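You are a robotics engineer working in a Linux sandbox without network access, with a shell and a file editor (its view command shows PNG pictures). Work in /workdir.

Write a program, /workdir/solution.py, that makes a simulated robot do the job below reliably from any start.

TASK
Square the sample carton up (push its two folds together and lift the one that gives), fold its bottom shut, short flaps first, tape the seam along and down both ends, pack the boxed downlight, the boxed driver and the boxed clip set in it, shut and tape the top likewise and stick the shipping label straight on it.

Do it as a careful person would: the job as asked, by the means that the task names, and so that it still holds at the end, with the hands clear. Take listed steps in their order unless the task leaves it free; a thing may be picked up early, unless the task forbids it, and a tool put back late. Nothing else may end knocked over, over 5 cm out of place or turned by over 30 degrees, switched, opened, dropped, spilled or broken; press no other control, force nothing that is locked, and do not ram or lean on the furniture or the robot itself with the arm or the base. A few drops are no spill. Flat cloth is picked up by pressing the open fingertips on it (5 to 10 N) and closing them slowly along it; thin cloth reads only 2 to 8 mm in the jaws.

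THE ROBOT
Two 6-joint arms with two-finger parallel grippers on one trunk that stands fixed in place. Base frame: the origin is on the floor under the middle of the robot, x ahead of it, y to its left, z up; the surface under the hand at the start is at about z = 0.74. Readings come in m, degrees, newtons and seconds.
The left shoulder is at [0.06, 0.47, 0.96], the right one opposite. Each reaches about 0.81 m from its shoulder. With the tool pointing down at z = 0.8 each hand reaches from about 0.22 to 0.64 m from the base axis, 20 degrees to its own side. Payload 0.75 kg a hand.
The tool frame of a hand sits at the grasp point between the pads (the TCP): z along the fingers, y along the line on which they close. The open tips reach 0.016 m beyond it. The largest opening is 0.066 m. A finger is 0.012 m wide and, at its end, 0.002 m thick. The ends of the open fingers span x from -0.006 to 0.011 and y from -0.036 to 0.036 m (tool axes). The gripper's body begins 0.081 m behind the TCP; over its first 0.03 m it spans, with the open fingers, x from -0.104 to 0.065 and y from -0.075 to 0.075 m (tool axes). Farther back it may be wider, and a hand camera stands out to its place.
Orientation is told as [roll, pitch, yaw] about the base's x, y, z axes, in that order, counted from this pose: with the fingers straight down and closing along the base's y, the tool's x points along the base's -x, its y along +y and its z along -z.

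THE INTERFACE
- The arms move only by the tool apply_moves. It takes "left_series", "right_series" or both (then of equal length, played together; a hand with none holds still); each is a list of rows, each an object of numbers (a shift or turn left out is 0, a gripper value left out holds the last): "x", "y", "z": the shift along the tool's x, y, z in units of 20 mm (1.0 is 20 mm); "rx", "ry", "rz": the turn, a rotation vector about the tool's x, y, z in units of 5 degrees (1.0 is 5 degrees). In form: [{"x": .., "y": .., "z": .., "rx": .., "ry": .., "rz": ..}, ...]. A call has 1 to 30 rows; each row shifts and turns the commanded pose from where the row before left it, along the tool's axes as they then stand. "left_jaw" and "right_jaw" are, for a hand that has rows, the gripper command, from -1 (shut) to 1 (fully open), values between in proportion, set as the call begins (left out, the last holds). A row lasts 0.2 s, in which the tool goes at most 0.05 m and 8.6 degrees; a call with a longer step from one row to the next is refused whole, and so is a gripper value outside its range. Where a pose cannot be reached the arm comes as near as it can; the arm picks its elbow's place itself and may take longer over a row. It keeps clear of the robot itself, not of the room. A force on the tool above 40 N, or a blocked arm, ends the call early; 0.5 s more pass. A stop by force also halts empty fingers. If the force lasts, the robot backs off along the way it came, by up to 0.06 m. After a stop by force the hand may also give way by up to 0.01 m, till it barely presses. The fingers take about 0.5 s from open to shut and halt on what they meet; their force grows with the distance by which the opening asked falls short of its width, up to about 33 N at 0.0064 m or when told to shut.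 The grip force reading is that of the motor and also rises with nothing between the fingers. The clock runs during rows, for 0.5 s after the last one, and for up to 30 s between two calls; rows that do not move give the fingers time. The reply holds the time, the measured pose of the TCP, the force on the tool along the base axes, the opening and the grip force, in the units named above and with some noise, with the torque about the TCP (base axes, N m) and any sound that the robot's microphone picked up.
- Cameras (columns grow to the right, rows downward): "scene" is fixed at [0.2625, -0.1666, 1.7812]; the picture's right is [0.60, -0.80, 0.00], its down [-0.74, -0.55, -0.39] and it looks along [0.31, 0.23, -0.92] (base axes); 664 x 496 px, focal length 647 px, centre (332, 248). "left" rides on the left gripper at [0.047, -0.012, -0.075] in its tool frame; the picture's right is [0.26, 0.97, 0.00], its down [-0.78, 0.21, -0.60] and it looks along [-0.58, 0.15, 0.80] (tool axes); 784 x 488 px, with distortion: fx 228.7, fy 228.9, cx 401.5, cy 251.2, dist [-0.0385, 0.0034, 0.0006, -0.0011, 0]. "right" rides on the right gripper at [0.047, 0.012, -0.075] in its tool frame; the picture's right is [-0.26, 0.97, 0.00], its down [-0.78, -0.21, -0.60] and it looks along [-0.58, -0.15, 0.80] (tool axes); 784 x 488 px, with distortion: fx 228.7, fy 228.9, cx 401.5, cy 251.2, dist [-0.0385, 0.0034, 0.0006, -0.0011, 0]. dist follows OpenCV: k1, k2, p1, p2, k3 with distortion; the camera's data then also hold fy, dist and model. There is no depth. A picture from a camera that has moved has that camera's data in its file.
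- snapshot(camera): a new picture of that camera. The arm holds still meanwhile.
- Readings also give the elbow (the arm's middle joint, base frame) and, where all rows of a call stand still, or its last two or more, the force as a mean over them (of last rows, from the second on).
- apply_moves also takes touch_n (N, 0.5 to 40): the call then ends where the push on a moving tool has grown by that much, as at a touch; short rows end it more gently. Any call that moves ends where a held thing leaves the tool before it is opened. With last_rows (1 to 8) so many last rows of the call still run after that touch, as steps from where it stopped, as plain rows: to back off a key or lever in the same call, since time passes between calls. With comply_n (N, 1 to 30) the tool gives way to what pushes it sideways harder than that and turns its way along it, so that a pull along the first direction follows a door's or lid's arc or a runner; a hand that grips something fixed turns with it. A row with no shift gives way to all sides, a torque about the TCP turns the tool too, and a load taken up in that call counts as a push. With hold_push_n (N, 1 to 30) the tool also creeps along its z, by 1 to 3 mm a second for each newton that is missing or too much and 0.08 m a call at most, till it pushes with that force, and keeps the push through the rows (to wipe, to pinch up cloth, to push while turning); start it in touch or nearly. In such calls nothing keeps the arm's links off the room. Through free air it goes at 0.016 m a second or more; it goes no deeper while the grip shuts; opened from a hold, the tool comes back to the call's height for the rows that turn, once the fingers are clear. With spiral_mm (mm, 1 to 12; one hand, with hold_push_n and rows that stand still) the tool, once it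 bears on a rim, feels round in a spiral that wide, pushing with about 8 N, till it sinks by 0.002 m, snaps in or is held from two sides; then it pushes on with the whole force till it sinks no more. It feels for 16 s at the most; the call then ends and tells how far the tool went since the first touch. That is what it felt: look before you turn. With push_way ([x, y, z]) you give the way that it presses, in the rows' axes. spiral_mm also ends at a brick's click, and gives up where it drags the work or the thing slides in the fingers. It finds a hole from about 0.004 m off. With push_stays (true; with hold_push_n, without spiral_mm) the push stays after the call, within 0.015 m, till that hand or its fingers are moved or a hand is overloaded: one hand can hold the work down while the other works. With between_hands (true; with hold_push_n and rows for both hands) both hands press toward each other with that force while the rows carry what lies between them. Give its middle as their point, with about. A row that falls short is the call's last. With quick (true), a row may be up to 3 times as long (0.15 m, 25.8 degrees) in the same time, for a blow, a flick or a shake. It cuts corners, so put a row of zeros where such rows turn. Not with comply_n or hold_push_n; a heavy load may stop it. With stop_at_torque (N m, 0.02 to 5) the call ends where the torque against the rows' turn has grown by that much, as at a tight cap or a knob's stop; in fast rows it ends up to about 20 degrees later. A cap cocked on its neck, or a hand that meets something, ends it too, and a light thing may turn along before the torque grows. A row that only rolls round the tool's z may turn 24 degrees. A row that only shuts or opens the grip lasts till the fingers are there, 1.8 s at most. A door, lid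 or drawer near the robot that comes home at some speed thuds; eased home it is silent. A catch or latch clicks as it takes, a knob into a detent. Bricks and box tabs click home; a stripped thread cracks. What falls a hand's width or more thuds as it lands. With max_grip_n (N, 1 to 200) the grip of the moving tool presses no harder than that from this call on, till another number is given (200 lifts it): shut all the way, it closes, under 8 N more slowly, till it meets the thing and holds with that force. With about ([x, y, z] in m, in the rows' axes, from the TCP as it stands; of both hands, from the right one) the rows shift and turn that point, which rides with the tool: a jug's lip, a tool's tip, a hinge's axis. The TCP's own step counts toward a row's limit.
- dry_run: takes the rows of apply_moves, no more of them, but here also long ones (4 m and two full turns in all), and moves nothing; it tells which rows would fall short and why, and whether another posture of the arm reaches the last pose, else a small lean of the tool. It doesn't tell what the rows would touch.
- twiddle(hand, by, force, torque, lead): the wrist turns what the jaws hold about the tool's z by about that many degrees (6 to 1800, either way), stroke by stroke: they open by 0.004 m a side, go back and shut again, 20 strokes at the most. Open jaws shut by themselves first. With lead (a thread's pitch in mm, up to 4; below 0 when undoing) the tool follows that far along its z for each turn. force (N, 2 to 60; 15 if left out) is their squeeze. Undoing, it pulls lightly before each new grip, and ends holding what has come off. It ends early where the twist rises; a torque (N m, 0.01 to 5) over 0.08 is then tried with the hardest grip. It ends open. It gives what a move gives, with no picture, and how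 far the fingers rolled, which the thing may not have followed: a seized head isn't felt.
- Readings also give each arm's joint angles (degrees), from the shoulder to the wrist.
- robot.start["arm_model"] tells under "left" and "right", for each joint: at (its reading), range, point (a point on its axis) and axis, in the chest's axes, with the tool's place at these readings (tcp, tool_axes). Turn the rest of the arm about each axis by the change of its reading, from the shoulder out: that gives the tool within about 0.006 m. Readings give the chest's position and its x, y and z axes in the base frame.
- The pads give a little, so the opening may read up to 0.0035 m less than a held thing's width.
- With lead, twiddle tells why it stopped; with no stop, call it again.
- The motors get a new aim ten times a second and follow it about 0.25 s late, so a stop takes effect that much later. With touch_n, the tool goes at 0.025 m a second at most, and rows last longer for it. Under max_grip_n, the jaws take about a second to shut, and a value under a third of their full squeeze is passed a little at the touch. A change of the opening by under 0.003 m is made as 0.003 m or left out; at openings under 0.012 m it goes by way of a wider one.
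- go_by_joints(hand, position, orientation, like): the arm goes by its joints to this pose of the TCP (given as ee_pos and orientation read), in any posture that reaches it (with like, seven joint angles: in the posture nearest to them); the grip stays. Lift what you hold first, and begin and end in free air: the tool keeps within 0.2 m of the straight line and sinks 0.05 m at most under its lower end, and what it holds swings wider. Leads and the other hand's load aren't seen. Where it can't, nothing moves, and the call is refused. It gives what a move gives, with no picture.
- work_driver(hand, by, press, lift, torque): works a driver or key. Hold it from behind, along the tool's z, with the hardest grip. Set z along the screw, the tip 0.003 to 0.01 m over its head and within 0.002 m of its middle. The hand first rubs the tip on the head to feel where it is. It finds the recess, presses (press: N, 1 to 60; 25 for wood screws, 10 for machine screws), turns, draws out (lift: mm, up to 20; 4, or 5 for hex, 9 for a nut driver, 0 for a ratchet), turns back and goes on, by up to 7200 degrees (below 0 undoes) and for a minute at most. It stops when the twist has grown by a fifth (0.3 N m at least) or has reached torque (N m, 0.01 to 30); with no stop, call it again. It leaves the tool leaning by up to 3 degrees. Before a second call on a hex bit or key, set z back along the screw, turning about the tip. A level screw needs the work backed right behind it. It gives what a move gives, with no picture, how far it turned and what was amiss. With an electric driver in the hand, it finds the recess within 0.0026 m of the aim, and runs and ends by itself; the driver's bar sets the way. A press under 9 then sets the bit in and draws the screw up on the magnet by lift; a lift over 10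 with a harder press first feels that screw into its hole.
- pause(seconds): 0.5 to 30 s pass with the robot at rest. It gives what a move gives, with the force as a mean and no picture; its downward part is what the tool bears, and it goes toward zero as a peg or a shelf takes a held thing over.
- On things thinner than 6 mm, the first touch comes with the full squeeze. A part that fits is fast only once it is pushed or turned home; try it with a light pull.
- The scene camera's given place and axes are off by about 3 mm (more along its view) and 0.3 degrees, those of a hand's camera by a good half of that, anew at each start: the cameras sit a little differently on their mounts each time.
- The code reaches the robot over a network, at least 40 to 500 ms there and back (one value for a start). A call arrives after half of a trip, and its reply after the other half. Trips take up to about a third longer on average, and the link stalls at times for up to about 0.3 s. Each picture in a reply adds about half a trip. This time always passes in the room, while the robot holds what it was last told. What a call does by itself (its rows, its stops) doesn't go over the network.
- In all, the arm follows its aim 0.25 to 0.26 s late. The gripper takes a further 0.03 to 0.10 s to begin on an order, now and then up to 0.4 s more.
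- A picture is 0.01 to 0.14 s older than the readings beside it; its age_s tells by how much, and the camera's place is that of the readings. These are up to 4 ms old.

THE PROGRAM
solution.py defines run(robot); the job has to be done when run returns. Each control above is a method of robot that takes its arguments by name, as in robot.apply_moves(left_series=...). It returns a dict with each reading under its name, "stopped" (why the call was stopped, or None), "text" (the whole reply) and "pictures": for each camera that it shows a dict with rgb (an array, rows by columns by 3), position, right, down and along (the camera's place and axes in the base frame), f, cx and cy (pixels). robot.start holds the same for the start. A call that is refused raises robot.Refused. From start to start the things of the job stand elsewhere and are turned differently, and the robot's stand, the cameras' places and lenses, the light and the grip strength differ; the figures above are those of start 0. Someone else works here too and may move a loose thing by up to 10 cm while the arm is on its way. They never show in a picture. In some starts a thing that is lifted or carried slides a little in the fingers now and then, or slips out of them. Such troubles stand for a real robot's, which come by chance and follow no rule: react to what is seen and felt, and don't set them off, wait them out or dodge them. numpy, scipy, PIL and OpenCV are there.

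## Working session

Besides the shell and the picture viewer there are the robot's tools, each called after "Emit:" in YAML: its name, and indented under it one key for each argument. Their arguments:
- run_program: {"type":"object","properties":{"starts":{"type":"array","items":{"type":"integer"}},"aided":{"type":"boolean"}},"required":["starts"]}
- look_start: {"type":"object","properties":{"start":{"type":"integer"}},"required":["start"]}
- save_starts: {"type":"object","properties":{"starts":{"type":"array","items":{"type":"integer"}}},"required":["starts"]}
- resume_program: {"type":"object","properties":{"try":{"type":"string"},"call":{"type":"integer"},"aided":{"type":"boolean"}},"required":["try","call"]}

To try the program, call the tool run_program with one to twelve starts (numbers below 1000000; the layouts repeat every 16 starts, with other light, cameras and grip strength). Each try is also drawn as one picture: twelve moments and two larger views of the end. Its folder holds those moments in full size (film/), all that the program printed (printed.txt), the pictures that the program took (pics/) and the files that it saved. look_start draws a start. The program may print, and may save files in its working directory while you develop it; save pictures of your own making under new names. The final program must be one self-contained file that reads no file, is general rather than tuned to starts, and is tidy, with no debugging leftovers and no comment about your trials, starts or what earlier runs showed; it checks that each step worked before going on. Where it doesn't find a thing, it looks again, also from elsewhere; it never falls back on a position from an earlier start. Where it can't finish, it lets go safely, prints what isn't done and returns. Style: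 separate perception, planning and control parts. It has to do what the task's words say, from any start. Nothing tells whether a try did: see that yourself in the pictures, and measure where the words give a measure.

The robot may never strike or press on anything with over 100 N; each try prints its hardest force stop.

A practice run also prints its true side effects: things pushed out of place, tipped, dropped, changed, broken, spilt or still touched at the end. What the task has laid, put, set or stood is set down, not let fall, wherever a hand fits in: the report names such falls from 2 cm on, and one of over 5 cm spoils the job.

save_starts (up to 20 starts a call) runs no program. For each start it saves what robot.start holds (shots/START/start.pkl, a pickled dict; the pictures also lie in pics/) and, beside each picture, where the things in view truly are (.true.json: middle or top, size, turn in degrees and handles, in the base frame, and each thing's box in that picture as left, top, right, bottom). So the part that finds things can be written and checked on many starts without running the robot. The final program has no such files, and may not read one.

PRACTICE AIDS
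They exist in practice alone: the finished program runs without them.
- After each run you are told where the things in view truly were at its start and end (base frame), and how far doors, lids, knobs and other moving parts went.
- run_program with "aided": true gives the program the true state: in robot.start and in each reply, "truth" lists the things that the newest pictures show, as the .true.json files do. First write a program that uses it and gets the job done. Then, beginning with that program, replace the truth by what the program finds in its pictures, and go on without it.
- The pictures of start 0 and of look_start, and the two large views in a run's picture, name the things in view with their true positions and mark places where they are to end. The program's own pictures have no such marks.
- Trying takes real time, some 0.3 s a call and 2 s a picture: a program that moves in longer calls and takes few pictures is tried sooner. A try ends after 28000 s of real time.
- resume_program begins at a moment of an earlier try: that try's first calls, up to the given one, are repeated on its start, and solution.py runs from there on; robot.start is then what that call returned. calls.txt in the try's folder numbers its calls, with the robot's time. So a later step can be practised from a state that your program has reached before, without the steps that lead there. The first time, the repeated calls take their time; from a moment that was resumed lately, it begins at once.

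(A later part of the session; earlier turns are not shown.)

```bash
cd /workdir; cat dev/src/10_geometry.py dev/src/20_shapes.py
```

```text
"""Squares up the sample carton, shuts and tapes it round the three boxes, and labels it.

The parts, in this order: geometry, the robot's and the things' shapes, perception, planning,
control, and the steps of the job. Units are metres, degrees, newtons and seconds.
"""
import itertools
import math
from dataclasses import dataclass, field, replace

import cv2
import numpy as np
from scipy.ndimage import map_coordinates
from scipy.optimize import least_squares
from scipy.spatial.transform import Rotation


class Trouble(Exception):
    """A step cannot go on as planned."""


class OutOfReach(Trouble):
    """An arm cannot take a pose or follow a path."""


# ======================================================================================
# Geometry
# ======================================================================================

X, Y, Z = np.eye(3)
ZERO = np.zeros(3)
TABLE = 0.74


def sin(angle):
    return math.sin(math.radians(angle))


def cos(angle):
    return math.cos(math.radians(angle))


def norm(vector):
    return float(np.linalg.norm(vector))


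def unit(vector):
    return np.asarray(vector, float) / norm(vector)


def cross(a, b):
    return np.array([a[1] * b[2] - a[2] * b[1], a[2] * b[0] - a[0] * b[2], a[0] * b[1] - a[1] * b[0]])


def wrap(angle, period=360.0):
    return (angle + period / 2) % period - period / 2


def bearing(vector):
    return math.degrees(math.atan2(vector[1], vector[0]))


def level(angle):
    """The horizontal direction with this bearing."""
    return np.array([cos(angle), sin(angle), 0.0])


def turn(axis, angle):
    """The rotation by an angle about a unit axis."""
    x, y, z = axis
    k = np.array([[0, -z, y], [z, 0, -x], [-y, x, 0]])
    return np.eye(3) + sin(angle) * k + (1 - cos(angle)) * k @ k


def spin(vector):
    """The rotation that a rotation vector stands for."""
    angle = norm(vector)
    return turn(np.asarray(vector) / angle, angle) if angle > 1e-9 else np.eye(3)


def rotvec(rotation):
    return Rotation.from_matrix(rotation).as_rotvec(degrees=True)


def axes_along(z, x):
    """Axes with this z, and with an x as near to the given one as can be."""
    z = unit(z)
    y = unit(cross(z, x))
    return np.column_stack([cross(y, z), y, z])


class Frame:
    """A place with axes (as columns). As a hand's aim it may carry a force and a torque to exert."""

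    def __init__(self, origin=ZERO, axes=np.eye(3), push=ZERO, twist=ZERO):
        self.origin, self.axes = np.array(origin, float), np.array(axes, float)
        self.push, self.twist = np.array(push, float), np.array(twist, float)

    def __matmul__(self, inner):
        return Frame(self.at(inner.origin), self.axes @ inner.axes, self.axes @ inner.push, self.axes @ inner.twist)

    @property
    def yaw(self):
        return bearing(self.axes[:, 0])

    def at(self, local):
        return self.origin + np.asarray(local, float) @ self.axes.T

    def local(self, point):
        return (np.asarray(point, float) - self.origin) @ self.axes

    def inverse(self):
        return Frame(-self.origin @ self.axes, self.axes.T)

    def shifted(self, shift):
        return Frame(self.origin + shift, self.axes, self.push, self.twist)

    def turned(self, rotation):
        return Frame(self.origin, rotation @ self.axes, self.push, self.twist)

    def nudged(self, change):
        """Shifted by the first three numbers and turned by the last three."""
        return self.shifted(change[:3]).turned(spin(change[3:]))

    def pushing(self, push=ZERO, twist=ZERO):
        return Frame(self.origin, self.axes, push, twist)

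    def offset_to(self, other):
        return np.r_[other.origin - self.origin, rotvec(other.axes @ self.axes.T)]

    def blend(self, other, share):
        return self.nudged(share * self.offset_to(other)).pushing(
            self.push + share * (other.push - self.push), self.twist + share * (other.twist - self.twist))


def standing(x, y, z, yaw):
    return Frame([x, y, z], turn(Z, yaw))


class Solids:
    """A set of blocks, each given as its centre, its axes and its half sizes."""

    def __init__(self, blocks):
        self.centres, self.axes, self.halves = (np.array(part, float) for part in zip(*blocks))

    def __add__(self, other):
        return Solids(self.blocks() + other.blocks())

    def blocks(self):
        return list(zip(self.centres, self.axes, self.halves))

    def placed(self, frame):
        return Solids(zip(frame.at(self.centres), frame.axes @ self.axes, self.halves))

    def points(self, which, local):
        """Points given by a block's number and by coordinates from -1 to 1 within it."""
        return self.centres[which] + np.einsum("nij,nj->ni", self.axes[which], local * self.halves[which])

    def skin(self, spacing=0.02):
        """Points spread over the blocks' faces."""
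        points = []
        for centre, axes, half in self.blocks():
            grid = np.array(list(itertools.product(*(np.linspace(-1, 1, int(2 * h / spacing) + 2) for h in half))))
            points.append(centre + (grid[np.abs(grid).max(1) == 1] * half) @ axes.T)
        return np.vstack(points)

    def distance(self, points):
        """How far each point is from the nearest block; below zero inside one."""
        beyond = np.abs(np.einsum("nbi,bij->nbj", points[:, None] - self.centres, self.axes)) - self.halves
        return (np.linalg.norm(np.maximum(beyond, 0), axis=2) + np.minimum(beyond.max(2), 0)).min(1)

    def hits(self, eye, rays):
        """How far each ray from the eye goes till it meets a block; infinite where it meets none."""
        start = np.einsum("bij,bi->bj", self.axes, eye - self.centres)
        way = np.einsum("bij,ni->nbj", self.axes, rays)
        way = np.where(np.abs(way) < 1e-12, 1e-12, way)
        a, b = (-self.halves - start) / way, (self.halves - start) / way
        near, far = np.minimum(a, b).max(2), np.maximum(a, b).min(2)
        return np.where((near < far) & (near > 0), near, np.inf).min(1)

    def outline(self, eye, spacing, gap):
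        """Samples of the outline seen from the eye, as arguments for points(), and the way out at each.

        Spacing and gap are angles of view, in radians; a slit narrower than the gap is no outline.
        """
        which, local, outward = [], [np.zeros((0, 3))], []
        for n, (centre, axes, half) in enumerate(self.blocks()):
            e = (eye - centre) @ axes
            for k, si, sj in itertools.product(range(3), (-1, 1), (-1, 1)):
                i, j = (k + 1) % 3, (k + 2) % 3
                count = int(2 * half[k] / (spacing * max(norm(e), 0.1)))
                if count and (si * e[i] > half[i]) != (sj * e[j] > half[j]):
                    u = np.zeros((count, 3))
                    u[:, i], u[:, j], u[:, k] = si, sj, (2 * np.arange(count) + 1) / count - 1
                    out = cross(u[0] * half - e, np.eye(3)[k])
                    which += [n] * count
                    local.append(u)
                    outward += [axes @ unit(out * math.copysign(1, out[i] * si + out[j] * sj))] * count
        which, local, outward = np.array(which, int), np.vstack(local), np.reshape(outward, (-1, 3))
        rays = self.points(which, local) - eye
        rays /= np.linalg.norm(rays, axis=1)[:, None]
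        free = np.all([np.isinf(self.hits(eye, rays + k * gap * outward)) for k in (0.15, 1.0, 2.5)], axis=0)
        return which[free], local[free], outward[free]


def block(low, high):
    low, high = np.array(low, float), np.array(high, float)
    return (low + high) / 2, np.eye(3), (high - low) / 2


def disc(x, y, radius, low, high, count=8):
    """An upright cylinder, as blocks that make a polygon."""
    half = [radius, radius * math.tan(math.pi / 2 / count), (high - low) / 2]
    return [([x, y, (low + high) / 2], turn(Z, 180 * k / count), half) for k in range(count)]


# ======================================================================================
# The robot's shape
# ======================================================================================

HANDS = ("left", "right")
SIDE = {"left": 1.0, "right": -1.0}
DOWN = np.diag([-1.0, 1.0, -1.0])
UPPER_ARM, FOREARM, WRIST_TO_TCP = np.array([0.0595, 0.0, 0.3]), 0.3, 0.2
JOINT_RANGES = np.array([[-175, 175], [-104, 70], [24, 178], [-175, 175], [-105, 126], [-175, 175]], float)
WIDEST = 0.066
FINGERTIP = Frame([0.0, 0.0, 0.015])


def shoulder(hand):
    return np.array([0.06, 0.47 * SIDE[hand], 0.96])


class Posture:
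    """Where an arm's parts are at given joint angles."""

    def __init__(self, hand, joints):
        s = SIDE[hand]
        waist = turn(Z, -s * joints[0])
        forearm = waist @ turn(Y, joints[1] + joints[2])
        rolled = forearm @ turn(Z, -s * joints[3])
        axes = rolled @ turn(Y, joints[4]) @ turn(Z, -s * joints[5])
        self.shoulder = shoulder(hand)
        self.elbow = self.shoulder + waist @ turn(Y, joints[1]) @ UPPER_ARM
        self.wrist = self.elbow + FOREARM * forearm[:, 2]
        self.tcp = Frame(self.wrist + WRIST_TO_TCP * axes[:, 2], axes)
        self.hinges = np.array([-s * Z, waist[:, 1], waist[:, 1], -s * forearm[:, 2], rolled[:, 1], -s * axes[:, 2]])

    def jacobian(self, point):
        """How a point of the hand shifts and turns for a radian of each joint."""
        pivots = np.array([self.shoulder] * 2 + [self.elbow] + [self.wrist] * 3)
        return np.vstack([np.cross(self.hinges, point - pivots).T, self.hinges.T])


def joint_solutions(hand, tcp):
    """The joint angles that give this pose, one set for each way of bending the wrist."""
    s, upper = SIDE[hand], norm(UPPER_ARM)
    wrist = tcp.at([0, 0, -WRIST_TO_TCP]) - shoulder(hand)
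    span = norm(wrist)
    if not 0.05 < span < upper + FOREARM:
        return []
    crook = math.degrees(math.atan2(UPPER_ARM[0], UPPER_ARM[2]))
    lift = math.degrees(math.atan2(norm(wrist[:2]), wrist[2])
                        - math.acos((upper ** 2 + span ** 2 - FOREARM ** 2) / (2 * upper * span))) - crook
    bend = 180 + crook - math.degrees(math.acos((upper ** 2 + FOREARM ** 2 - span ** 2) / (2 * upper * FOREARM)))
    m = (turn(Z, bearing(wrist)) @ turn(Y, lift + bend)).T @ tcp.axes
    nod, roll, last = math.degrees(math.acos(np.clip(m[2, 2], -1, 1))), bearing(m[:, 2]), bearing([-m[2, 0], m[2, 1]])
    return [np.array([-s * bearing(wrist), lift, bend, wrap(flip - s * roll), sign * nod, wrap(flip - s * last)])
            for flip, sign in ((0, 1), (180, -1))]


def joint_margin(joints):
    return float(min((joints - JOINT_RANGES[:, 0]).min(), (JOINT_RANGES[:, 1] - joints).min()))


def hand_solids(opening):
    """The hand in its tool frame: fingers, rail, body, cameras and wrist."""
    blocks = [block([-0.027, -0.077, -0.103], [0.027, 0.077, -0.078]),
              block([-0.043, -0.02, -0.14], [0.01, 0.02, -0.1]),
              block([-0.12, -0.028, -0.143], [-0.06, 0.028, -0.1]),
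              block([0.04, -0.025, -0.098], [0.064, 0.025, -0.076]),
              block([-0.04, -0.04, -0.23], [0.04, 0.04, -0.14])]
    for side, (low, high, wide, thick) in itertools.product(
            (-1, 1), ((0.005, 0.015, 0.007, 0.005), (-0.01, 0.005, 0.011, 0.01),
                      (-0.03, -0.01, 0.018, 0.017), (-0.078, -0.03, 0.028, 0.027))):
        blocks.append(([0, side * (opening + thick) / 2, (low + high) / 2], np.eye(3),
                       [wide, thick / 2, (high - low) / 2]))
    return Solids(blocks)


def arm_solids(hand, joints, opening):
    posture = Posture(hand, joints)
    links = [((a + b) / 2, axes_along(b - a, posture.hinges[1]), [thick, thick, norm(b - a) / 2])
             for a, b, thick in ((posture.shoulder, posture.elbow, 0.045), (posture.elbow, posture.wrist, 0.035))]
    return hand_solids(opening).placed(posture.tcp) + Solids(links)


# ======================================================================================
# The things' shapes
# ======================================================================================

LENGTH, WIDTH, BOARD, FLAP, FLAP_INSET = 0.24, 0.17, 0.0035, 0.086, 0.003
SHORT_HINGE, LONG_HINGE = 0.047, 0.0505
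LID = LONG_HINGE + BOARD
SHORT, LONG = slice(0, 2), slice(2, 4)


@dataclass
class Carton:
    """The carton about its middle: x along its length, y along its width, z toward its upper end.

    Flaps are counted +x, -x (short) and +y, -y (long); each has an angle from 0 (in line with its
    wall) to 90 (shut). The corner angle is 90 when the carton is square and near 0 when it is flat.
    """
    frame: Frame
    corner: float = 90.0
    upper: np.ndarray = field(default_factory=lambda: np.zeros(4))
    lower: np.ndarray = field(default_factory=lambda: np.zeros(4))

    @property
    def ground(self):
        """For a carton that lies: the frame under the middle of its lowest wall, y along its length."""
        middle = self.frame.at(self.walls()[3][0])
        return standing(*middle[:2], TABLE, self.frame.yaw - 90)

    def walls(self):
        """For each wall: the middle of its inner face, its outward normal, length and half height."""
        slant = np.array([-cos(self.corner), sin(self.corner), 0.0])
        end = cross(slant, Z)
        return [(X * LENGTH / 2, end, WIDTH, SHORT_HINGE), (-X * LENGTH / 2, -end, WIDTH, SHORT_HINGE),
                (slant * WIDTH / 2, Y, LENGTH, LONG_HINGE), (-slant * WIDTH / 2, -Y, LENGTH, LONG_HINGE)]

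    def solids(self):
        blocks = []
        for (middle, out, length, height), upper, lower in zip(self.walls(), self.upper, self.lower):
            along = cross(Z, out)
            blocks.append((middle + out * BOARD / 2, np.column_stack([out, along, Z]),
                           [BOARD / 2, length / 2, LONG_HINGE]))
            for up, angle in ((Z, upper), (-Z, lower)):
                way, face = up * cos(angle) - out * sin(angle), out * cos(angle) + up * sin(angle)
                blocks.append((middle + up * height + way * FLAP / 2 + face * BOARD / 2,
                               np.column_stack([face, along, way]), [BOARD / 2, length / 2 - FLAP_INSET, FLAP / 2]))
        return Solids(blocks).placed(self.frame)


def lying_carton(x, y, yaw, corner):
    """The carton on a long wall, with that wall's middle at x, y and the length along the yaw."""
    axes = np.column_stack([level(yaw), Z, cross(level(yaw), Z)])
    middle = Frame([x, y, TABLE + BOARD], axes).at(np.array([-cos(corner), sin(corner), 0]) * WIDTH / 2)
    return Carton(Frame(middle, axes), corner)


def flat_carton(x, y, yaw):
    """The carton as it comes, folded flat, with its middle at x, y."""
    return lying_carton(*(np.array([x, y]) + level(yaw)[:2] * WIDTH / 2), yaw, 2.0)


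def upright_carton(x, y, yaw, corner=90.0, upper=(0, 0, 0, 0), closed_below=False):
    """The carton on end: on the edges of its lower flaps, or on these flaps shut."""
    height = TABLE + (LID if closed_below else LONG_HINGE + FLAP)
    return Carton(standing(x, y, height, yaw), corner, np.array(upper, float), np.full(4, 90.0 * closed_below))


BOX_SIZES = {"downlight": (0.165, 0.055, 0.042), "driver": (0.12, 0.046, 0.032), "clip set": (0.075, 0.05, 0.03)}


@dataclass
class Box:
    """A box about its middle, x along its length; its size is given as it lies."""
    frame: Frame
    size: np.ndarray

    @property
    def floor(self):
        return self.frame.origin[2] - self.size[2] / 2

    def solids(self):
        return Solids([(self.frame.origin, self.frame.axes, self.size / 2)])


def lying_box(size, x, y, yaw, floor=TABLE):
    return Box(standing(x, y, floor + size[2] / 2, yaw), np.array(size))


# The tape gun about the middle of its bulk: x from handle to roller, y toward the roll, z across the tape.
GUN_HALF_WIDTH = 0.029
ROLLER, ROLLER_RADIUS = np.array([0.1425, -0.0515, 0.0]), 0.011
ROLL = (0.0365, 0.0102)
GUN_HANDLE = Solids([block([-0.152, -0.0264, -0.0147], [-0.024, -0.006, 0.0147])])
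GUN_HUBS = [Solids(disc(*ROLL, 0.036, z - 0.0005, z + 0.0005)) for z in (0.025, -0.025)]
GUN_ROLL = Solids(disc(*ROLL, 0.053, -0.025, 0.025))
GUN_BULK = GUN_HANDLE + GUN_ROLL + Solids([block([-0.03, -0.03, -0.029], [0.09, 0.01, 0.025]),
                                           block([0.09, -0.063, -0.029], [0.154, -0.015, 0.027])])


def lying_gun(x, y, yaw, over=False):
    return Frame([x, y, TABLE + GUN_HALF_WIDTH], turn(Z, yaw) @ turn(X, 180 * over))


# The label about its middle, x pointing along it toward its feeder.
LABEL_HALF = np.array([0.057, 0.038, 0.0002])
LABEL = Solids([block(-LABEL_HALF, LABEL_HALF)])
FEEDER_HEIGHT = 0.075
FEEDER = Solids([block([-0.034, -0.06, -FEEDER_HEIGHT], [0.086, 0.06, 0.0])])
```

```bash
cd /workdir; cat dev/src/30_perception.py
```

```text
# ======================================================================================
# Perception: pictures, colours and outlines
# ======================================================================================

@dataclass(frozen=True)
class Colour:
    """A colour as log(R/G) and log(G/B), counted from the table's, which cancels light and cast."""
    chroma: tuple
    stray: float
    strongest: float = 3.5
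    dimmest: float = 0.28
    on_dark: bool = False
    stickers: bool = False


CARD = Colour((0.16, 0.19), 0.06)
WHITE = Colour((-0.045, -0.10), 0.05, strongest=2.0, dimmest=0.45)
PAPER = replace(WHITE, dimmest=0.8, on_dark=True)
BLUE = Colour((-0.42, -0.5), 0.14, dimmest=0.15, stickers=True)
YELLOW = Colour((0.12, 1.05), 0.17, stickers=True)
RED = Colour((0.7, -0.03), 0.13, dimmest=0.2)
HUB = replace(RED, on_dark=True)
TAPE = Colour((0.36, 0.46), 0.1, dimmest=0.2)

# The top view of the table, on which pictures are laid out.
CELL = 0.004
PLAN_X, PLAN_Y = np.arange(0.12, 0.88, CELL), np.arange(-0.66, 0.58, CELL)
GRID = np.dstack(np.meshgrid(PLAN_X, PLAN_Y, indexing="ij"))


class View:
    """One picture, with its colours, the place of its camera, and each arm's joints and opening."""

    def __init__(self, camera, picture, arms):
        self.camera, self.arms = camera, arms
        axes = Rotation.from_matrix(np.column_stack([picture[k] for k in ("right", "down", "along")])).as_matrix()
        self.given = self.frame = Frame(picture["position"], axes)
        self.focal = np.array([picture["f"], picture.get("fy", picture["f"])])
        self.centre = np.array([picture["cx"], picture["cy"]]) - 0.5
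        self.distortion = np.array(picture.get("dist", [0.0] * 5), float)
        soft = cv2.GaussianBlur(np.asarray(picture["rgb"], np.float32)[..., :3], (0, 0), 0.7) + 4
        self.light, self.chroma = soft.mean(2), -np.diff(np.log(soft), axis=2)
        self.tint, self.level, self.bias = np.zeros(2), 160.0, 0.0
        self.clear = np.ones(self.light.shape, np.uint8)
        self.rgb = np.asarray(picture["rgb"])[..., :3]  #dev

    def project(self, points, frame=None):
        p = (frame or self.frame).local(np.atleast_2d(points))
        x, y = (p[:, :2] / np.maximum(p[:, 2:], 0.4 * np.linalg.norm(p, axis=1)[:, None])).T
        k1, k2, p1, p2, k3 = self.distortion
        r = x * x + y * y
        s = 1 + r * (k1 + r * (k2 + r * k3))
        bent = [x * s + 2 * p1 * x * y + p2 * (r + 2 * x * x), y * s + p1 * (r + 2 * y * y) + 2 * p2 * x * y]
        return np.column_stack(bent) * self.focal + self.centre

    def sees(self, points, border=3):
        p, at = self.frame.local(np.atleast_2d(points)), self.project(points)
        inside = (at > border) & (at < np.array(self.light.shape[::-1]) - 1 - border)
        return (p[:, 2] > 0.42 * np.linalg.norm(p, axis=1)) & inside.all(1)

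    def hide(self, solids):
        """Marks the pixels that these solids cover as telling nothing."""
        self.clear[:] = 1
        for part in solids.blocks():
            skin = Solids([part]).skin(0.03)
            ahead = self.frame.local(skin)[:, 2] > 0.003
            if ahead.sum() >= 3:
                cv2.fillConvexPoly(self.clear, cv2.convexHull(self.project(skin[ahead]).astype(np.int32)), 0)

    def shows(self, point):
        return bool(self.sees(point)[0] and self.clear[tuple(self.project(point)[0, ::-1].astype(int))])

    def plan(self, image, height):
        """The image laid out on the table's top view at a height; zero where it shows nothing."""
        points = np.insert(GRID, 2, height, axis=2).reshape(-1, 3)
        at = np.where(self.sees(points)[:, None], self.project(points), -9).astype(np.float32)
        return cv2.remap(image.astype(np.float32), at.reshape(len(PLAN_X), -1, 2), None, cv2.INTER_LINEAR)

    def guess_tint(self):
        """The table's colour, found as the one that stands beside the carton's in the picture."""
        light, chroma = self.plan(self.light, TABLE), self.plan(self.chroma, TABLE)
        chroma = chroma[light > 70]
        bins = np.arange(-0.205, 0.6, 0.01)
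        counts = cv2.GaussianBlur(np.histogram2d(*chroma.T, bins=[bins, bins])[0], (0, 0), 1.5)
        da, db = (round(c / 0.01) for c in CARD.chroma)
        both = counts[:-da, :-db] * counts[da:, db:]
        tint = bins[list(np.unravel_index(both.argmax(), both.shape))] + 0.005
        card = chroma[(np.abs(chroma - tint - CARD.chroma) < 0.05).all(1)]
        return np.median(card, 0) - CARD.chroma if len(card) > 300 else np.full(2, np.nan)

    def set_tint(self, tint):
        self.tint = tint
        table = self.light[self.bare_table()]
        if len(table) > 2000:
            self.level = float(np.percentile(table, 60))

    def bare_table(self):
        return (np.abs(self.chroma - self.tint) < [0.045, 0.055]).all(2) & (self.light > 75)

    def layer(self, colour):
        """For each pixel, how much it has of the colour, and how sure that is: the robot is dark."""
        a, b = np.moveaxis(self.chroma - self.tint.astype(np.float32), 2, 0)
        ca, cb = colour.chroma
        size = math.hypot(ca, cb)
        along, across = (ca * a + cb * b) / size ** 2, (cb * a - ca * b) / size
        light = self.light / self.level
        share = (np.clip(along, 0, 1) * np.clip(2 - np.abs(across) / colour.stray / (0.7 + 0.3 * np.abs(along)), 0, 1)
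                 * np.clip(2 * (colour.strongest - along) + 1, 0, 1) * np.clip((light - colour.dimmest) / 0.1 + 1, 0, 1))
        if colour.stickers:
            around = cv2.morphologyEx((share > 0.6).astype(np.uint8), cv2.MORPH_CLOSE, np.ones((3, 3), np.uint8))
            outlines = cv2.findContours(around, cv2.RETR_EXTERNAL, cv2.CHAIN_APPROX_SIMPLE)[0]
            around = cv2.drawContours(around, [cv2.convexHull(outline) for outline in outlines], -1, 1, -1)
            share = np.maximum(share, cv2.erode(around, np.ones((3, 3), np.uint8)))
        sure = np.maximum(np.clip((light - max(colour.dimmest, 0.42)) / 0.1 + 0.5, 0, 1), share > 0.8)
        return share, self.clear * (np.ones_like(sure) if colour.on_dark else sure)


class Edges:
    """Where a colour really ends in a view, near samples of the outline that some solids would have."""
    FLANK = 4

    def __init__(self, view, layer, solids, reach, screen=None):
        eye, focal = view.frame.origin, view.focal[0]
        which, local, outward = solids.outline(eye, 6 / focal, 1.5 / focal)
        rays = solids.points(which, local) - eye
        keep = view.sees(eye + rays)
        if screen is not None:
            keep &= screen.hits(eye, rays) > 0.995
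        which, local, outward, rays = which[keep], local[keep], outward[keep], rays[keep]
        at = view.project(eye + rays)
        normal = (view.project(eye + rays + 1e-4 * np.cross(outward, rays)) - at)[:, ::-1] * [1, -1]
        normal *= np.sign(((view.project(eye + rays + 1e-4 * outward) - at) * normal).sum(1))[:, None]
        normal /= np.linalg.norm(normal, axis=1)[:, None] + 1e-12
        found, good, plain = self.scan(layer, at, normal, reach)
        self.view, self.expected = view, int((plain | good).sum())
        self.which, self.local, self.normal = which[good], local[good], normal[good]
        self.found = (at + found[:, None] * normal)[good]

    def scan(self, layer, at, normal, reach):
        """Along each normal: how far out the step lies, whether it is one, and whether one could show."""
        w = self.FLANK
        steps = np.arange(-reach - w, reach + w + 1)
        line = (at[:, None] + steps[None, :, None] * normal[:, None])[..., ::-1].transpose(2, 0, 1)
        share, sure = (map_coordinates(image, line, order=1) for image in layer)
        total = np.cumsum(np.pad((2 * share - 1) * sure, ((0, 0), (1, 0))), 1)
        mid = np.arange(w, len(steps) - w)
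        score = (total[:, mid] - total[:, mid - w] - total[:, mid + w + 1] + total[:, mid + 1]) / (2 * w)
        best = np.argmax(score - 0.15 * np.abs(steps[mid]) / reach, 1)
        rows, window = np.arange(len(best))[:, None], mid[best][:, None] + np.arange(-w, w + 1)
        step = share[rows, window]
        high, low = step[:, :2].mean(1)[:, None], step[:, -2:].mean(1)[:, None]
        width = np.clip((step[:, 1:-1] - low) / np.maximum(high - low, 0.1), -0.2, 1.2).sum(1)
        good = (score[rows[:, 0], best] > 0.5) & (sure[rows, window].min(1) > 0.3)
        return steps[mid[best]] - w + 0.5 + width, good, sure[:, reach:reach + 2 * w + 1].min(1) > 0.5

    def misses(self, solids, frame=None):
        """By how many pixels the outline of the solids lies outside the edges found."""
        at = self.view.project(solids.points(self.which, self.local), frame)
        return ((at - self.found) * self.normal).sum(1) - self.view.bias


def robust_fit(misses, numbers, prior, spread, noise):
    """The numbers near the prior that make most misses small, and how uncertain each of them stays."""
    for _ in range(2):
        miss = misses(numbers)
        slope = np.column_stack([(misses(numbers + 1e-3 * step) - miss) / 1e-3 for step in np.diag(spread)])
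        change = np.zeros(len(numbers))
        for widen in (4, 3, 2, 1.5, 1, 1, 1):
            weight = 0.3 / ((widen * noise) ** 2 + (miss + slope @ change) ** 2)
            normal = slope.T @ (weight[:, None] * slope) + np.eye(len(numbers))
            change = np.linalg.solve(normal, (prior - numbers) / spread - slope.T @ (weight * miss))
        numbers = numbers + change * spread
    return numbers, np.sqrt(np.diag(np.linalg.inv(normal))) * spread


@dataclass
class Fit:
    """A fitted shape: its numbers, their uncertainty, and how much of its outline the pictures bear out."""
    numbers: np.ndarray
    doubt: np.ndarray
    matched: int
    expected: int

    @property
    def share(self):
        return self.matched / max(self.expected, 1)

    @property
    def merit(self):
        return self.matched - 0.5 * (self.expected - self.matched)


def fit_outline(views, colours, shape, prior, spread, reaches=(12, 6, 4), screen=None):
    """Fits the numbers from which shape() makes solids, one set for each colour, to the views."""
    prior, spread = np.array(prior, float), np.array(spread, float)
    layers = [(view, k, view.layer(colour)) for view in views for k, colour in enumerate(colours)]
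    numbers = prior

    def misses(values):
        parts = shape(values)
        return np.concatenate([found.misses(parts[k]) for k, found in edges])

    for reach in reaches:
        solids = shape(numbers)
        screens = [[part for part in solids + [screen] if part is not None and part is not own] for own in solids]
        edges = [(k, Edges(view, layer, solids[k], reach, sum(screens[k][1:], screens[k][0]) if screens[k] else None))
                 for view, k, layer in layers]
        numbers, doubt = robust_fit(misses, numbers, prior, spread, max(0.5, reach / 8))
    return Fit(numbers, doubt, int((np.abs(misses(numbers)) < 1.8).sum()), sum(found.expected for _, found in edges))


def shadow(solids, eye, height, middle, radius=None):
    """What the solids cover on the top view at a height, seen from the eye, in cells round the middle."""
    corners = np.array(list(itertools.product((-1, 1), repeat=3)))
    cells = []
    for centre, axes, half in solids.blocks():
        rays = centre + (corners * half) @ axes.T - eye
        spots = eye + rays * ((height - eye[2]) / np.minimum(rays[:, 2:], -0.03))
        cells.append(np.clip((spots - middle)[:, 1::-1] / CELL, -90, 90))
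    radius = radius or int(np.abs(cells).max()) + 8
    image = np.zeros((2 * radius + 1, 2 * radius + 1), np.uint8)
    for spots in cells:
        cv2.fillConvexPoly(image, cv2.convexHull(np.rint((spots + radius) * 8).astype(np.int32)), 1, shift=3)
    return image


def peaks(scores, yaws, count):
    """The x, y and yaw of the highest scores on the top view, well apart from each other."""
    places = []
    while len(places) < count and scores.max() > 0:
        k, i, j = np.unravel_index(scores.argmax(), scores.shape)
        places.append(np.array([PLAN_X[i], PLAN_Y[j], yaws[k]]))
        scores[:, np.hypot(*(GRID - places[-1][:2]).T).T < 0.05] = 0
    return places


def cover_score(plan, solids, eye, height, middle):
    """For each cell: how well the solids, moved there from the middle, cover what the plan holds."""
    inside = shadow(solids, eye, height, middle)
    rim = cv2.dilate(inside, np.ones((7, 7), np.uint8)) - inside
    core = cv2.erode(inside, np.ones((9, 9), np.uint8))
    return cv2.filter2D(plan, -1, (inside - 0.7 * core - rim).astype(np.float32), borderType=cv2.BORDER_CONSTANT)


def evidence(view, colour, height):
    share, sure = view.layer(colour)
    return view.plan((2 * share - 1) * sure, height)


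def search_table(views, colours, shape, height, yaws, count):
    """The likeliest places of a low thing, from a top view in which the steepest looks count most."""
    steep = [(1 + ((GRID - view.frame.origin[:2]) ** 2).sum(2) / (view.frame.origin[2] - height) ** 2) ** -3
             * view.plan(view.clear, height) for view in views]
    plans = [(sum(weight * evidence(view, colour, height) for view, weight in zip(views, steep))
              / (sum(steep) + 0.05)).astype(np.float32) for colour in colours]
    scores = [sum(cover_score(plan, solids, 100 * Z, height, ZERO) for plan, solids in zip(plans, shape([0, 0, yaw])))
              for yaw in yaws]
    return peaks(np.array(scores), yaws, count)


def search_near(views, colours, shape, height, yaws, near, within, count=1):
    """The likeliest places of a thing near a given one, from its outline as each camera would see it."""
    middle = np.r_[near[:2], height]
    plans = [(view.frame.origin, k, evidence(view, colour, height)) for view in views for k, colour in enumerate(colours)]
    scores = []
    for yaw in yaws:
        parts = shape([*near[:2], yaw])
        scores.append(sum(cover_score(plan, parts[k], eye, height, middle) for eye, k, plan in plans))
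    scores = np.array(scores)
    scores[:, np.hypot(*(GRID - near[:2]).T).T > within] = 0
    return peaks(scores, yaws, count)


# ======================================================================================
# Perception: where the hands and the cameras truly are
# ======================================================================================

class Calibration:
    """Each arm's joint offsets, foot and camera mount, the scene camera's error, and the cameras' colours."""
    ARM_SPREAD = [2, 0.6, 0.6, 3, 2, 4] + [0.003] * 3 + [0.0016] * 3 + [0.18] * 3
    SCENE_SPREAD = [0.004] * 3 + [0.3] * 3
    SPREAD = np.array(ARM_SPREAD * 2 + SCENE_SPREAD + [0.5] * 3)
    CAMERAS = HANDS + ("scene",)

    def __init__(self, numbers=None):
        self.numbers = np.zeros(len(self.SPREAD)) if numbers is None else numbers
        self.tints = {}

    def of_arm(self, hand):
        """Joint offsets, shift of the foot, error of the camera's mount."""
        first = HANDS.index(hand) * len(self.ARM_SPREAD)
        return np.split(self.numbers[first:first + len(self.ARM_SPREAD)], [6, 9])

    def true_tcp(self, hand, joints):
        offsets, foot, _ = self.of_arm(hand)
        return Posture(hand, joints + offsets).tcp.shifted(foot)

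    def camera_frame(self, view):
        if view.camera == "scene":
            return view.given.nudged(self.numbers[-9:-3])
        joints = view.arms[view.camera][0]
        mount = Posture(view.camera, joints).tcp.inverse() @ view.given
        return self.true_tcp(view.camera, joints) @ mount.nudged(self.of_arm(view.camera)[2])

    def edge_bias(self, view):
        return self.numbers[-3:][self.CAMERAS.index(view.camera)]

    def correct(self, view):
        view.frame, view.bias = self.camera_frame(view), self.edge_bias(view)
        left, right = (arm_solids(hand, joints + self.of_arm(hand)[0], opening).placed(Frame(self.of_arm(hand)[1]))
                       for hand, (joints, opening) in view.arms.items())
        view.hide(left + right)
        view.set_tint(self.tints[view.camera] if view.camera in self.tints else view.guess_tint())
        return view

    def learn_tints(self, views):
        for camera in {view.camera for view in views}:
            self.tints[camera] = np.nanmedian([view.guess_tint() for view in views if view.camera == camera], 0)


def aim_camera(view, solids):
    """Moves a view's camera till the solids of card fit its picture; gives the edges that it then finds."""
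    layer, start, change = view.layer(CARD), view.frame, np.zeros(6)
    for reach in (40, 25, 12, 6, 4):
        view.frame = start.nudged(change)
        edges = Edges(view, layer, solids, reach)
        change, _ = robust_fit(lambda c: edges.misses(solids, start.nudged(c)), change, np.zeros(6),
                               np.array([0.01] * 3 + [3.0] * 3), max(0.5, reach / 8))
    return edges


def calibrate(calibration, views, place):
    """Fits the calibration and the flat carton's x, y and yaw together, to views of that carton.

    Gives the carton's place and, for each view, the share of the outline that then fits.
    """
    def misses(values):
        trial, solids = Calibration(values[3:]), flat_carton(*values[:3]).solids()
        return np.concatenate([found.misses(solids, trial.camera_frame(found.view)) + found.view.bias
                               - trial.edge_bias(found.view) for found in edges])

    calibration.learn_tints(views)
    prior, spread = np.r_[place, np.zeros(len(Calibration.SPREAD))], np.r_[0.02, 0.02, 3.0, Calibration.SPREAD]
    numbers = np.r_[place, calibration.numbers]
    edges = [aim_camera(calibration.correct(view), flat_carton(*place).solids()) for view in views]
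    for noise, reach in ((3.0, 8), (0.8, 4), (0.4, 4)):
        numbers, _ = robust_fit(misses, numbers, prior, spread, noise)
        calibration.numbers, solids = numbers[3:], flat_carton(*numbers[:3]).solids()
        edges = [Edges(calibration.correct(view), view.layer(CARD), solids, reach) for view in views]
    return numbers[:3], [(np.abs(found.misses(solids)) < 1.5).sum() / max(found.expected, 30) for found in edges]


# ======================================================================================
# Perception: the things
# ======================================================================================

BOX_COLOURS = {"downlight": WHITE, "driver": BLUE, "clip set": YELLOW}
GUN_COLOURS = [RED, HUB, HUB, TAPE]


def nearest_views(views, point, count=7):
    return sorted((view for view in views if view.sees(point)[0]),
                  key=lambda view: norm(view.frame.origin - point) + 1.0 * (not view.shows(point)))[:count]


def fit_place(views, colours, shape, height, place):
    """The fit of x, y and yaw from a rough place, or None where the pictures do not bear it out."""
    views = nearest_views(views, np.r_[place[:2], height])
    fit = views and fit_outline(views, colours, shape, place, [0.012, 0.012, 6])
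    return fit if fit and fit.share > 0.65 and fit.matched >= 15 and fit.doubt[:2].max() < 0.003 else None


def locate(views, colours, shapes, height, yaws, near=None):
    """Finds a thing on the table, near a place or anywhere. It may lie in several ways, each with its shape.

    Gives the number of the way and the thing's x, y and yaw, or None.
    """
    found = []
    for way, shape in enumerate(shapes):
        for spot in search_table(views, colours, shape, height, yaws, 5) if near is None else [near]:
            close = nearest_views(views, np.r_[spot[:2], height], 3)
            for place in close and search_near(close, colours, shape, height, yaws, spot, 0.06 if near is None else 0.13):
                fit = fit_place(views, colours, shape, height, place)
                if fit:
                    DEV.fit = fit if not found or fit.share > max(found)[0] else DEV.fit  #dev
                    found.append((fit.share, way, tuple(fit.numbers)))
                    if fit.share > 0.85:
                        return way, fit.numbers
    return (max(found)[1], np.array(max(found)[2])) if found else None


def find_flat_carton(views, near=None):
    """The flat carton's x, y and yaw, or None."""
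    found = locate(views, [CARD], [lambda v: [flat_carton(*v).solids()]], TABLE, np.arange(30, 151, 4), near)
    return found and found[1]


def find_box(views, name, near=None, floor=TABLE):
    """The named box where it lies, on a broad or on a narrow side, or None."""
    length, wide, high = BOX_SIZES[name]
    sizes = [(length, wide, high), (length, high, wide)]
    shapes = [lambda v, size=size: [lying_box(size, *v, floor).solids()] for size in sizes]
    found = locate(views, [BOX_COLOURS[name]], shapes, floor + 0.8 * high, np.arange(0, 180, 9), near)
    return found and lying_box(sizes[found[0]], *found[1], floor)


def gun_parts(frame):
    return [part.placed(frame) for part in [GUN_HANDLE, *GUN_HUBS, GUN_ROLL]]


def find_gun(views, near=None):
    """The frame of the tape gun where it lies on the table, on either side, or None."""
    shapes = [lambda v, over=over: gun_parts(lying_gun(*v, over)) for over in (False, True)]
    found = locate(views, GUN_COLOURS, shapes, TABLE + 0.045, np.arange(-180, 180, 8), near)
    return found and lying_gun(*found[1], found[0])


def find_label(views):
    """The frame of the label on its feeder, or None. It is the white patch with the dark feeder round it."""
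    height, yaws = TABLE + FEEDER_HEIGHT, np.arange(-60, 61, 6)
    paper = sum(view.plan(view.layer(PAPER)[0] * view.clear, height) for view in views)
    dark = sum(view.plan((view.light < 0.55 * view.level) * view.clear, height) for view in views)
    scores = []
    for yaw in yaws:
        white, feeder = (shadow(part.placed(standing(0, 0, height, yaw)), 100 * Z, height, ZERO, 32).astype(np.float32)
                         for part in (LABEL, FEEDER))
        scores.append(cv2.filter2D(paper, -1, white) * cv2.filter2D(dark, -1, feeder * (1 - white)))
    for place in peaks(np.array(scores), yaws, 5):
        fit = fit_place(views, [PAPER], lambda v: [LABEL.placed(standing(*v[:2], height, v[2]))], height, place)
        DEV.fit = fit  #dev
        if fit:
            return standing(*fit.numbers[:2], height, fit.numbers[2])
    return None


def find_table(views):
    """The table's front edge (x), its left edge (y), and the line (x) behind which the leaflet stands."""
    votes = np.zeros(GRID.shape[:2])
    for view in views:
        table = view.bare_table() | (view.layer(CARD)[0] > 0.6)
        votes += view.plan(np.where(table, 1.0, -0.5 * (view.light > 0.5 * view.level) - 0.02) * view.clear, TABLE)
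    table = cv2.medianBlur((votes > 0).astype(np.uint8), 5) > 0
    front = PLAN_X[np.argmax(table[:, np.abs(PLAN_Y) < 0.35].mean(1) > 0.5)]
    left = PLAN_Y[::-1][np.argmax(table[np.abs(PLAN_X - 0.48) < 0.18].mean(0)[::-1] > 0.4)]
    other = cv2.morphologyEx((~table & (GRID[..., 0] > 0.56)).astype(np.uint8), cv2.MORPH_OPEN, np.ones((1, 62)))
    behind = other[:, (PLAN_Y > -0.15) & (PLAN_Y < 0.35)].any(1)
    return front, left, PLAN_X[np.argmax(behind)] if behind.any() else PLAN_X[-1]


def fit_carton(views, make, numbers, spread, height, screen=None, within=0.05):
    """Fits a carton that make() builds from numbers, of which the first three are x, y and yaw."""
    def shape(values):
        return [make(*values).solids()]

    numbers = np.array(numbers, float)
    places = search_near(views, [CARD], lambda place: shape(np.r_[place, numbers[3:]]), height,
                         numbers[2] + np.arange(-20, 21, 4), numbers, within)
    fits = [fit_outline(views, [CARD], shape, np.r_[place, numbers[3:]], [0.012, 0.012, 6] + list(spread),
                        (14, 8, 5, 4), screen) for place in [numbers[:3]] + places]
    return max(fits, key=lambda fit: fit.merit)
```

```bash
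cd /workdir; cat dev/src/40_planning.py dev/src/42_plan_room.py dev/src/44_plan_carton.py
```

```text
# ======================================================================================
# Planning: paths and postures
# ======================================================================================

PARKED = np.array([-7.0, -21.0, 100.0, 0.0, 101.0, -7.0])
CAMERA_PLACE = np.array([0.047, 0.0, -0.075])


def densify(paths, step, swing=6.0):
    """Paths of equally many frames, cut alike into short steps. Their first frames are left out."""
    dense = [[] for _ in paths]
    for legs in zip(*(zip(path, path[1:]) for path in paths)):
        count = 1
        for a, b in legs:
            offset = a.offset_to(b)
            count = max(count, math.ceil(max(norm(offset[:3]) / step, norm(offset[3:]) / swing,
                                             norm(b.push - a.push) / 3, norm(b.twist - a.twist) / 0.2) - 1e-6))
        for frames, (a, b) in zip(dense, legs):
            frames += [a.blend(b, k / count) for k in range(1, count + 1)]
    return dense


def trace(hand, joints, tcps, margin=1.0):
    """The joint angles with which an arm follows closely spaced poses without a leap."""
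    course = []
    for tcp in tcps:
        steps = [wrap(solution - joints) for solution in joint_solutions(hand, tcp)]
        if not steps:
            raise OutOfReach(f"the {hand} arm is too short to reach {np.round(tcp.origin, 2)}")
        step = min(steps, key=norm)
        joints = joints + step
        if joint_margin(joints) < margin or np.abs(step).max() > 60:
            raise OutOfReach(f"the {hand} arm's joints cannot follow at {np.round(tcp.origin, 2)}: {joints.round()}")
        course.append(joints)
    return course


def peering(eye, target, side):
    """The fingertip's frame with which the hand's camera, standing out to one side, sees the target."""
    axes = axes_along(np.asarray(target) - eye, level(side)) @ turn(Y, 12)
    return Frame(eye - axes @ CAMERA_PLACE, axes) @ FINGERTIP


def calibration_tour(hand, target):
    """Poses that look at the target from many sides and with many turns of the wrist."""
    s = SIDE[hand]
    y = max(s * target[1], -0.06)
    stops = [(0.30, 0.42, 1.08, 30), (0.44, 0.34, 1.05, 75), (0.44, 0.12, 1.10, 110), (0.28, 0.10, 1.09, 60),
             (0.22, 0.26, 1.06, 0), (0.34, 0.13, 1.08, -30), (0.48, 0.30, 1.09, -75), (0.30, 0.18, 1.12, -130),
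             (0.40, 0.44, 1.08, -110)]
    return [peering(np.array([x, s * (y + aside), z]), target, 180 + s * roll) for x, aside, z, roll in stops]


# ======================================================================================
# Planning: room on the table, and grips on the boxes
# ======================================================================================

OPEN_HAND = hand_solids(WIDEST).skin(0.015)
SLAB = Solids([block([-0.2, -0.7, 0.0], [0.17, 0.7, 0.835])])


@dataclass
class Scene:
    """What is known of the table and of the things beside the carton."""
    front: float
    left: float
    back: float
    label: Frame
    gun: Frame
    boxes: dict

    def fixtures(self):
        leaflet = Solids([block([self.back, -0.2, TABLE], [self.back + 0.2, 0.4, TABLE + 0.12]),
                          block([self.back + 0.05, -0.2, TABLE], [self.back + 0.2, 0.4, TABLE + 0.27])])
        return SLAB + leaflet + (FEEDER + LABEL).placed(self.label)

    def obstacles(self, but=None):
        solids = self.fixtures() if but == "gun" else self.fixtures() + GUN_BULK.placed(self.gun)
        for name, box in self.boxes.items():
            if name != but:
                solids = solids + box.solids()
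        return solids


def choose_work_place(scene):
    """Where both arms can work on the upright carton, clear of the table's edge and of the feeder."""
    x = max(0.385, scene.front + 0.13)
    feeder = (FEEDER + LABEL).placed(scene.label)
    for y in np.arange(-0.04, 0.021, 0.01):
        if feeder.distance(np.array([[x, y, TABLE + 0.07]]) - 0.15 * level(SEAM))[0] > 0.04:
            break
    return np.array([x, y])


def choose_flat_place(scene, work):
    """Where the flat carton is to lie, with room for a hand between its right fold and the tape gun."""
    gun = GUN_BULK.placed(scene.gun)
    for y in np.arange(-0.09, 0.1, 0.01):
        place = np.array([work[0], y, 90.0])
        skin = flat_carton(*place).solids().skin(0.04)
        fold = np.array([[work[0], y - (LENGTH + WIDTH) / 2, TABLE + 0.03]])
        if gun.distance(fold)[0] > 0.065 and (gun + scene.fixtures()).distance(skin).min() > 0.015:
            break
    return place


def plan_slide(scene, start, goal):
    """Places (x, y, yaw) by way of which the flat carton slides to its goal and touches the least."""
    obstacles, body = scene.obstacles(), flat_carton(0, 0, 0).solids().skin(0.04)

    def course(aside, turned):
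        via = np.r_[(start[:2] + goal[:2]) / 2 + aside, start[2] + turned * (goal[2] - start[2])]
        return [a + (b - a) * share for a, b in ((start, via), (via, goal)) for share in np.linspace(0.2, 1, 5)]

    def merit(choice):
        room = [obstacles.distance(standing(*p[:2], 0, p[2]).at(body)).min() for p in course(*choice)]
        return np.minimum(room, 0.015).sum() - 0.02 * norm(choice[0]) - 0.001 * abs(choice[1] - 0.5)

    asides = [np.array(aside) for aside in itertools.product((0, -0.03), (0, 0.03, 0.06))]
    return course(*max(itertools.product(asides, (0.5, 0.0, 1.0)), key=merit))


def work_zone(work, flat_places):
    """The space above the table that the carton and the hands need."""
    zone = Solids(disc(*work, 0.25, TABLE, TABLE + 0.1))
    for place in flat_places:
        zone = zone + Solids([(np.r_[place[:2], TABLE], turn(Z, place[2]), [0.215, 0.145, 0.1])])
    return zone + Solids([block([work[0] - 0.05, 0, TABLE], [work[0] + 0.05, flat_places[-1][1] + 0.34, TABLE + 0.1])])


def box_grip(size, back, pitch, roll=0.0, along=0.0):
    """A frame for the fingertips in a box's own frame. The hand leans toward +x by the pitch."""
    axes = turn(X, roll) @ turn(Y, pitch) @ turn(Z, 180 * back) @ DOWN
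    height = max(size[2] - 0.024, 0.005 + WIDEST / 2 * abs(sin(roll)) + 0.007 * abs(sin(pitch)))
    centred = -math.tan(math.radians(roll)) * (height - size[2] * 0.65)
    return Frame([along - 0.008 * sin(pitch), centred, height - size[2] / 2], axes)


def grip_choices(size):
    """Grips on a box, the plainest first."""
    choices = itertools.product((False, True), (0, 15, -15, 30, -30, 42, -42), (0, 10, -10, 20, -20), (0, 0.2, -0.2))
    choices = sorted(choices, key=lambda c: abs(c[1]) + 3 * abs(c[2]) + 100 * abs(c[3]))
    return [box_grip(size, back, pitch, roll, along * size[0]) for back, pitch, roll, along in choices]


def hover_over(tips):
    return tips.shifted(0.04 * Z - 0.05 * tips.axes[:, 2])


def within_reach(hand, tips, margin=5.0):
    """Whether the hand can put its fingertips there with its wrist bent the usual way."""
    solutions = joint_solutions(hand, tips @ FINGERTIP.inverse())
    return bool(solutions) and joint_margin(solutions[0]) > margin and solutions[0][4] > 10


def can_work_at(hand, tips, obstacles):
    """Whether the open hand can come down to these fingertips without touching anything else."""
    if not (within_reach(hand, tips) and within_reach(hand, hover_over(tips))):
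        return False
    skin = (tips @ FINGERTIP.inverse()).at(OPEN_HAND)
    return skin[:, 2].min() > TABLE + 0.001 and obstacles.distance(skin).min() > 0.005


def storage_places(scene, name, zone):
    """Places for a box outside the work zone with room for fingers beside it, the nearest first."""
    box, obstacles = scene.boxes[name], scene.obstacles(but=name)
    spots = itertools.product(np.arange(0.26, 0.58, 0.025), np.arange(0.3, 0.47, 0.02), (0, 150, 120, 90, 30))
    for x, y, yaw in sorted(spots, key=lambda s: norm(box.frame.origin[:2] - s[:2]) + 0.0005 * abs(wrap(s[2], 180))):
        spot = lying_box(box.size, x, y, box.frame.yaw + wrap(yaw - box.frame.yaw, 180))
        skin = spot.solids().skin(0.03)
        if (skin[:, 0].min() > scene.front + 0.02 and skin[:, 1].max() < scene.left - 0.012
                and zone.distance(skin).min() > 0.005 and obstacles.distance(skin).min() > 0.035):
            yield spot


def plan_transfer(hand, box, spots, obstacles):
    """A grip with which the hand can take the box, and the first of the spots where it can then set it."""
    grips = (grip for grip in grip_choices(box.size) if can_work_at(hand, box.frame @ grip, obstacles))
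    grips = list(itertools.islice(grips, 6))
    for spot in itertools.islice(spots, 40) if grips else ():
        for grip in grips:
            if can_work_at(hand, spot.frame @ aligned(grip), obstacles) and can_carry(hand, box.frame @ grip,
                                                                                      spot.frame @ aligned(grip)):
                return grip, spot
    return None


def aligned(grip):
    """A grip as it is once the jaws have closed and have rolled the box square to themselves."""
    across = grip.axes[:, 1]
    roll = math.degrees(math.atan(across[2] / across[1]))
    return Frame(grip.origin * [1, 0, 1], turn(X, -roll) @ grip.axes)


def can_carry(hand, start, end):
    """Whether the hand can go from above one place to above another without running into a joint's stop."""
    path = [hover_over(tips) @ FINGERTIP.inverse() for tips in (start, end)]
    try:
        trace(hand, joint_solutions(hand, path[0])[0], densify([path], 0.05, 12)[0], 3.0)
    except OutOfReach:
        return False
    return True


# ======================================================================================
# Planning: squaring the carton up and turning it over
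# ======================================================================================

SEAM = 152.0
OVERBENT = 135.0


def at_fold(y, z, lean, push=(0, 0)):
    """Fingertips in a lying carton's ground frame, leaning to the right, pushing along y and z."""
    return Frame([0, y, z], turn(X, lean) @ DOWN, [0, *push])


def upper_fold(corner):
    """The y and z of the fold that rises as the carton opens."""
    return (-LENGTH / 2 - WIDTH * cos(corner) - BOARD * sin(corner), 2 * BOARD + WIDTH * sin(corner))


def under_fold(corner, depth, lean, force):
    """The right fingertips beside the rising fold, which bears on the finger's flank this far above them."""
    y, z = upper_fold(corner)
    return at_fold(y - 0.002 - depth * math.tan(math.radians(20 - lean)), z - depth, lean, (force, 0))


def over_fold(corner, lean, push):
    """The right fingertips with the finger's flank bearing down on the raised fold."""
    y, z = upper_fold(corner)
    return at_fold(y, z - 0.0015, lean, push) @ Frame([0, -0.0064, 0.012])


def plan_opening():
    """Both hands' paths, in the ground frame, that push the folds together and lift the one that gives."""
    left, right = LENGTH / 2 + 0.003, -LENGTH / 2 - WIDTH - 0.003
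    near = [(at_fold(left + 0.012, z, -29), at_fold(right - 0.012, z, 8)) for z in (0.16, 0.02)]
    squeeze = [(at_fold(left + 0.008, 0.005, -29), at_fold(right - 0.008, 0.006, 8)),
               (at_fold(left, 0.003, -29, (-1, 0)), at_fold(right, 0.005, 8, (1, 0))),
               (at_fold(left, 0.001, -29, (-3, -4)), at_fold(right, 0.005, 8, (3, 0))),
               (at_fold(left, 0.001, -29, (-8, -4)), at_fold(right, 0.005, 8, (8, 0))),
               (at_fold(left, 0.001, -29, (-11, -4)), at_fold(right + 0.002, 0.04, 8, (11, 1))),
               (at_fold(left, 0.001, -29, (-23, -5)), at_fold(right + 0.002, 0.04, 8, (23, 2)))]
    arc = [(at_fold(left + 0.001, 0.001, lean_left, (-force, -4)), under_fold(corner, depth, lean, force))
           for corner, depth, lean, lean_left, force in (
               (20, 0.002, 8, -29, 18), (30, 0.003, 6, -29, 12), (40, 0.006, 4, -34, 9), (50, 0.009, 2, -38, 8),
               (60, 0.011, 0, -41, 7), (70, 0.013, 0, -43, 6), (80, 0.014, 0, -43, 5))]
    return near, squeeze, arc


def plan_overbend():
    """The right hand's path that bends the carton past square, and the one that lets it come back."""
    there = [over_fold(corner, lean, push) for corner, lean, push in (
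        (98, -25, (2, -11)), (105, -25, (1.5, -10)), (112, -25, (1, -9)), (120, -25, (1, -8)), (128, -22, (1, -7)),
        (OVERBENT, -20, (2, -9)))]
    back = [over_fold(corner, -20, (0, -2)) for corner in (128, 120, 112, 105, 98, 91)]
    return there, back + [over_fold(85, -10, (0, 0)).shifted(0.01 * Z), over_fold(60, 0, (0, 0)).shifted(0.11 * Z)]


@dataclass
class Tumble:
    """Turning the carton over between two hands that press on opposite walls.

    The grips are given in a level frame whose y runs along the axis, toward the left hand. The left
    hand's open fingers turn the carton; the right hand's shut ones are a pivot.
    """
    start: Frame
    end: Frame
    span: float
    angle: float
    rolls: tuple
    lift: float
    force: float

    def pose(self, hand, where, share, lean, gap=0.0, force=0.0):
        s = SIDE[hand]
        roll = self.rolls[0] + share * self.angle if hand == "left" else self.rolls[1]
        axes = turn(X, -s * lean) @ turn(Y, roll) @ axes_along(-s * Y, -Z)
        return where @ Frame(s * (self.span / 2 + gap) * Y, axes, -s * force * Y)

    def paths(self, hand):
        """The way in, the squeeze, the turn in the air, and the way out."""
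        high = [frame.shifted(Z * (self.lift - frame.origin[2])) for frame in (self.start, self.end)]
        way_in = [self.pose(hand, self.start.shifted(Z * (1.06 - self.start.origin[2])), 0, 7, 0.07),
                  self.pose(hand, self.start, 0, 7, 0.04), self.pose(hand, self.start, 0, 7, 0.012)]
        squeeze = [self.pose(hand, self.start, 0, 7, 0, force) for force in (0.0, self.force)]
        turning = [self.pose(hand, high[0].blend(high[1], share), share, 0, 0, self.force)
                   for share in np.linspace(0, 1, 13)]
        turning += [self.pose(hand, self.end.shifted(Z * up), 1, 7, 0, self.force) for up in (0.012, 0.0)]
        way_out = [self.pose(hand, self.end, 1, 7, gap) for gap in (0.0, 0.04)]
        way_out.append(self.pose(hand, self.end.shifted(Z * (1.06 - self.end.origin[2])), 1, 7, 0.09))
        return way_in, squeeze, turning, way_out


def plan_standing_up(carton, work):
    """The lying carton's near end goes up. The hands press on its end walls, a little above their middle."""
    above = 0.025
    start = standing(*carton.frame.at(above * Y), carton.frame.yaw - 90)
    end = standing(work[0] + above, work[1], TABLE + LONG_HINGE + FLAP, 0)
    return Tumble(start, end, LENGTH + 2 * BOARD, 90, (-90, 15), TABLE + 0.2, 13.0)


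def plan_flip(carton, goal):
    """The carton is turned upside down about its width. The hands press near its centre of gravity."""
    start = standing(*carton.frame.at(-0.015 * Z), carton.frame.yaw - 180)
    end = standing(*goal.frame.at(0.015 * Z), goal.frame.yaw - 180)
    return Tumble(start, end, WIDTH + 2 * BOARD, 180, (-180, 0), TABLE + 0.215, 9.0)
```

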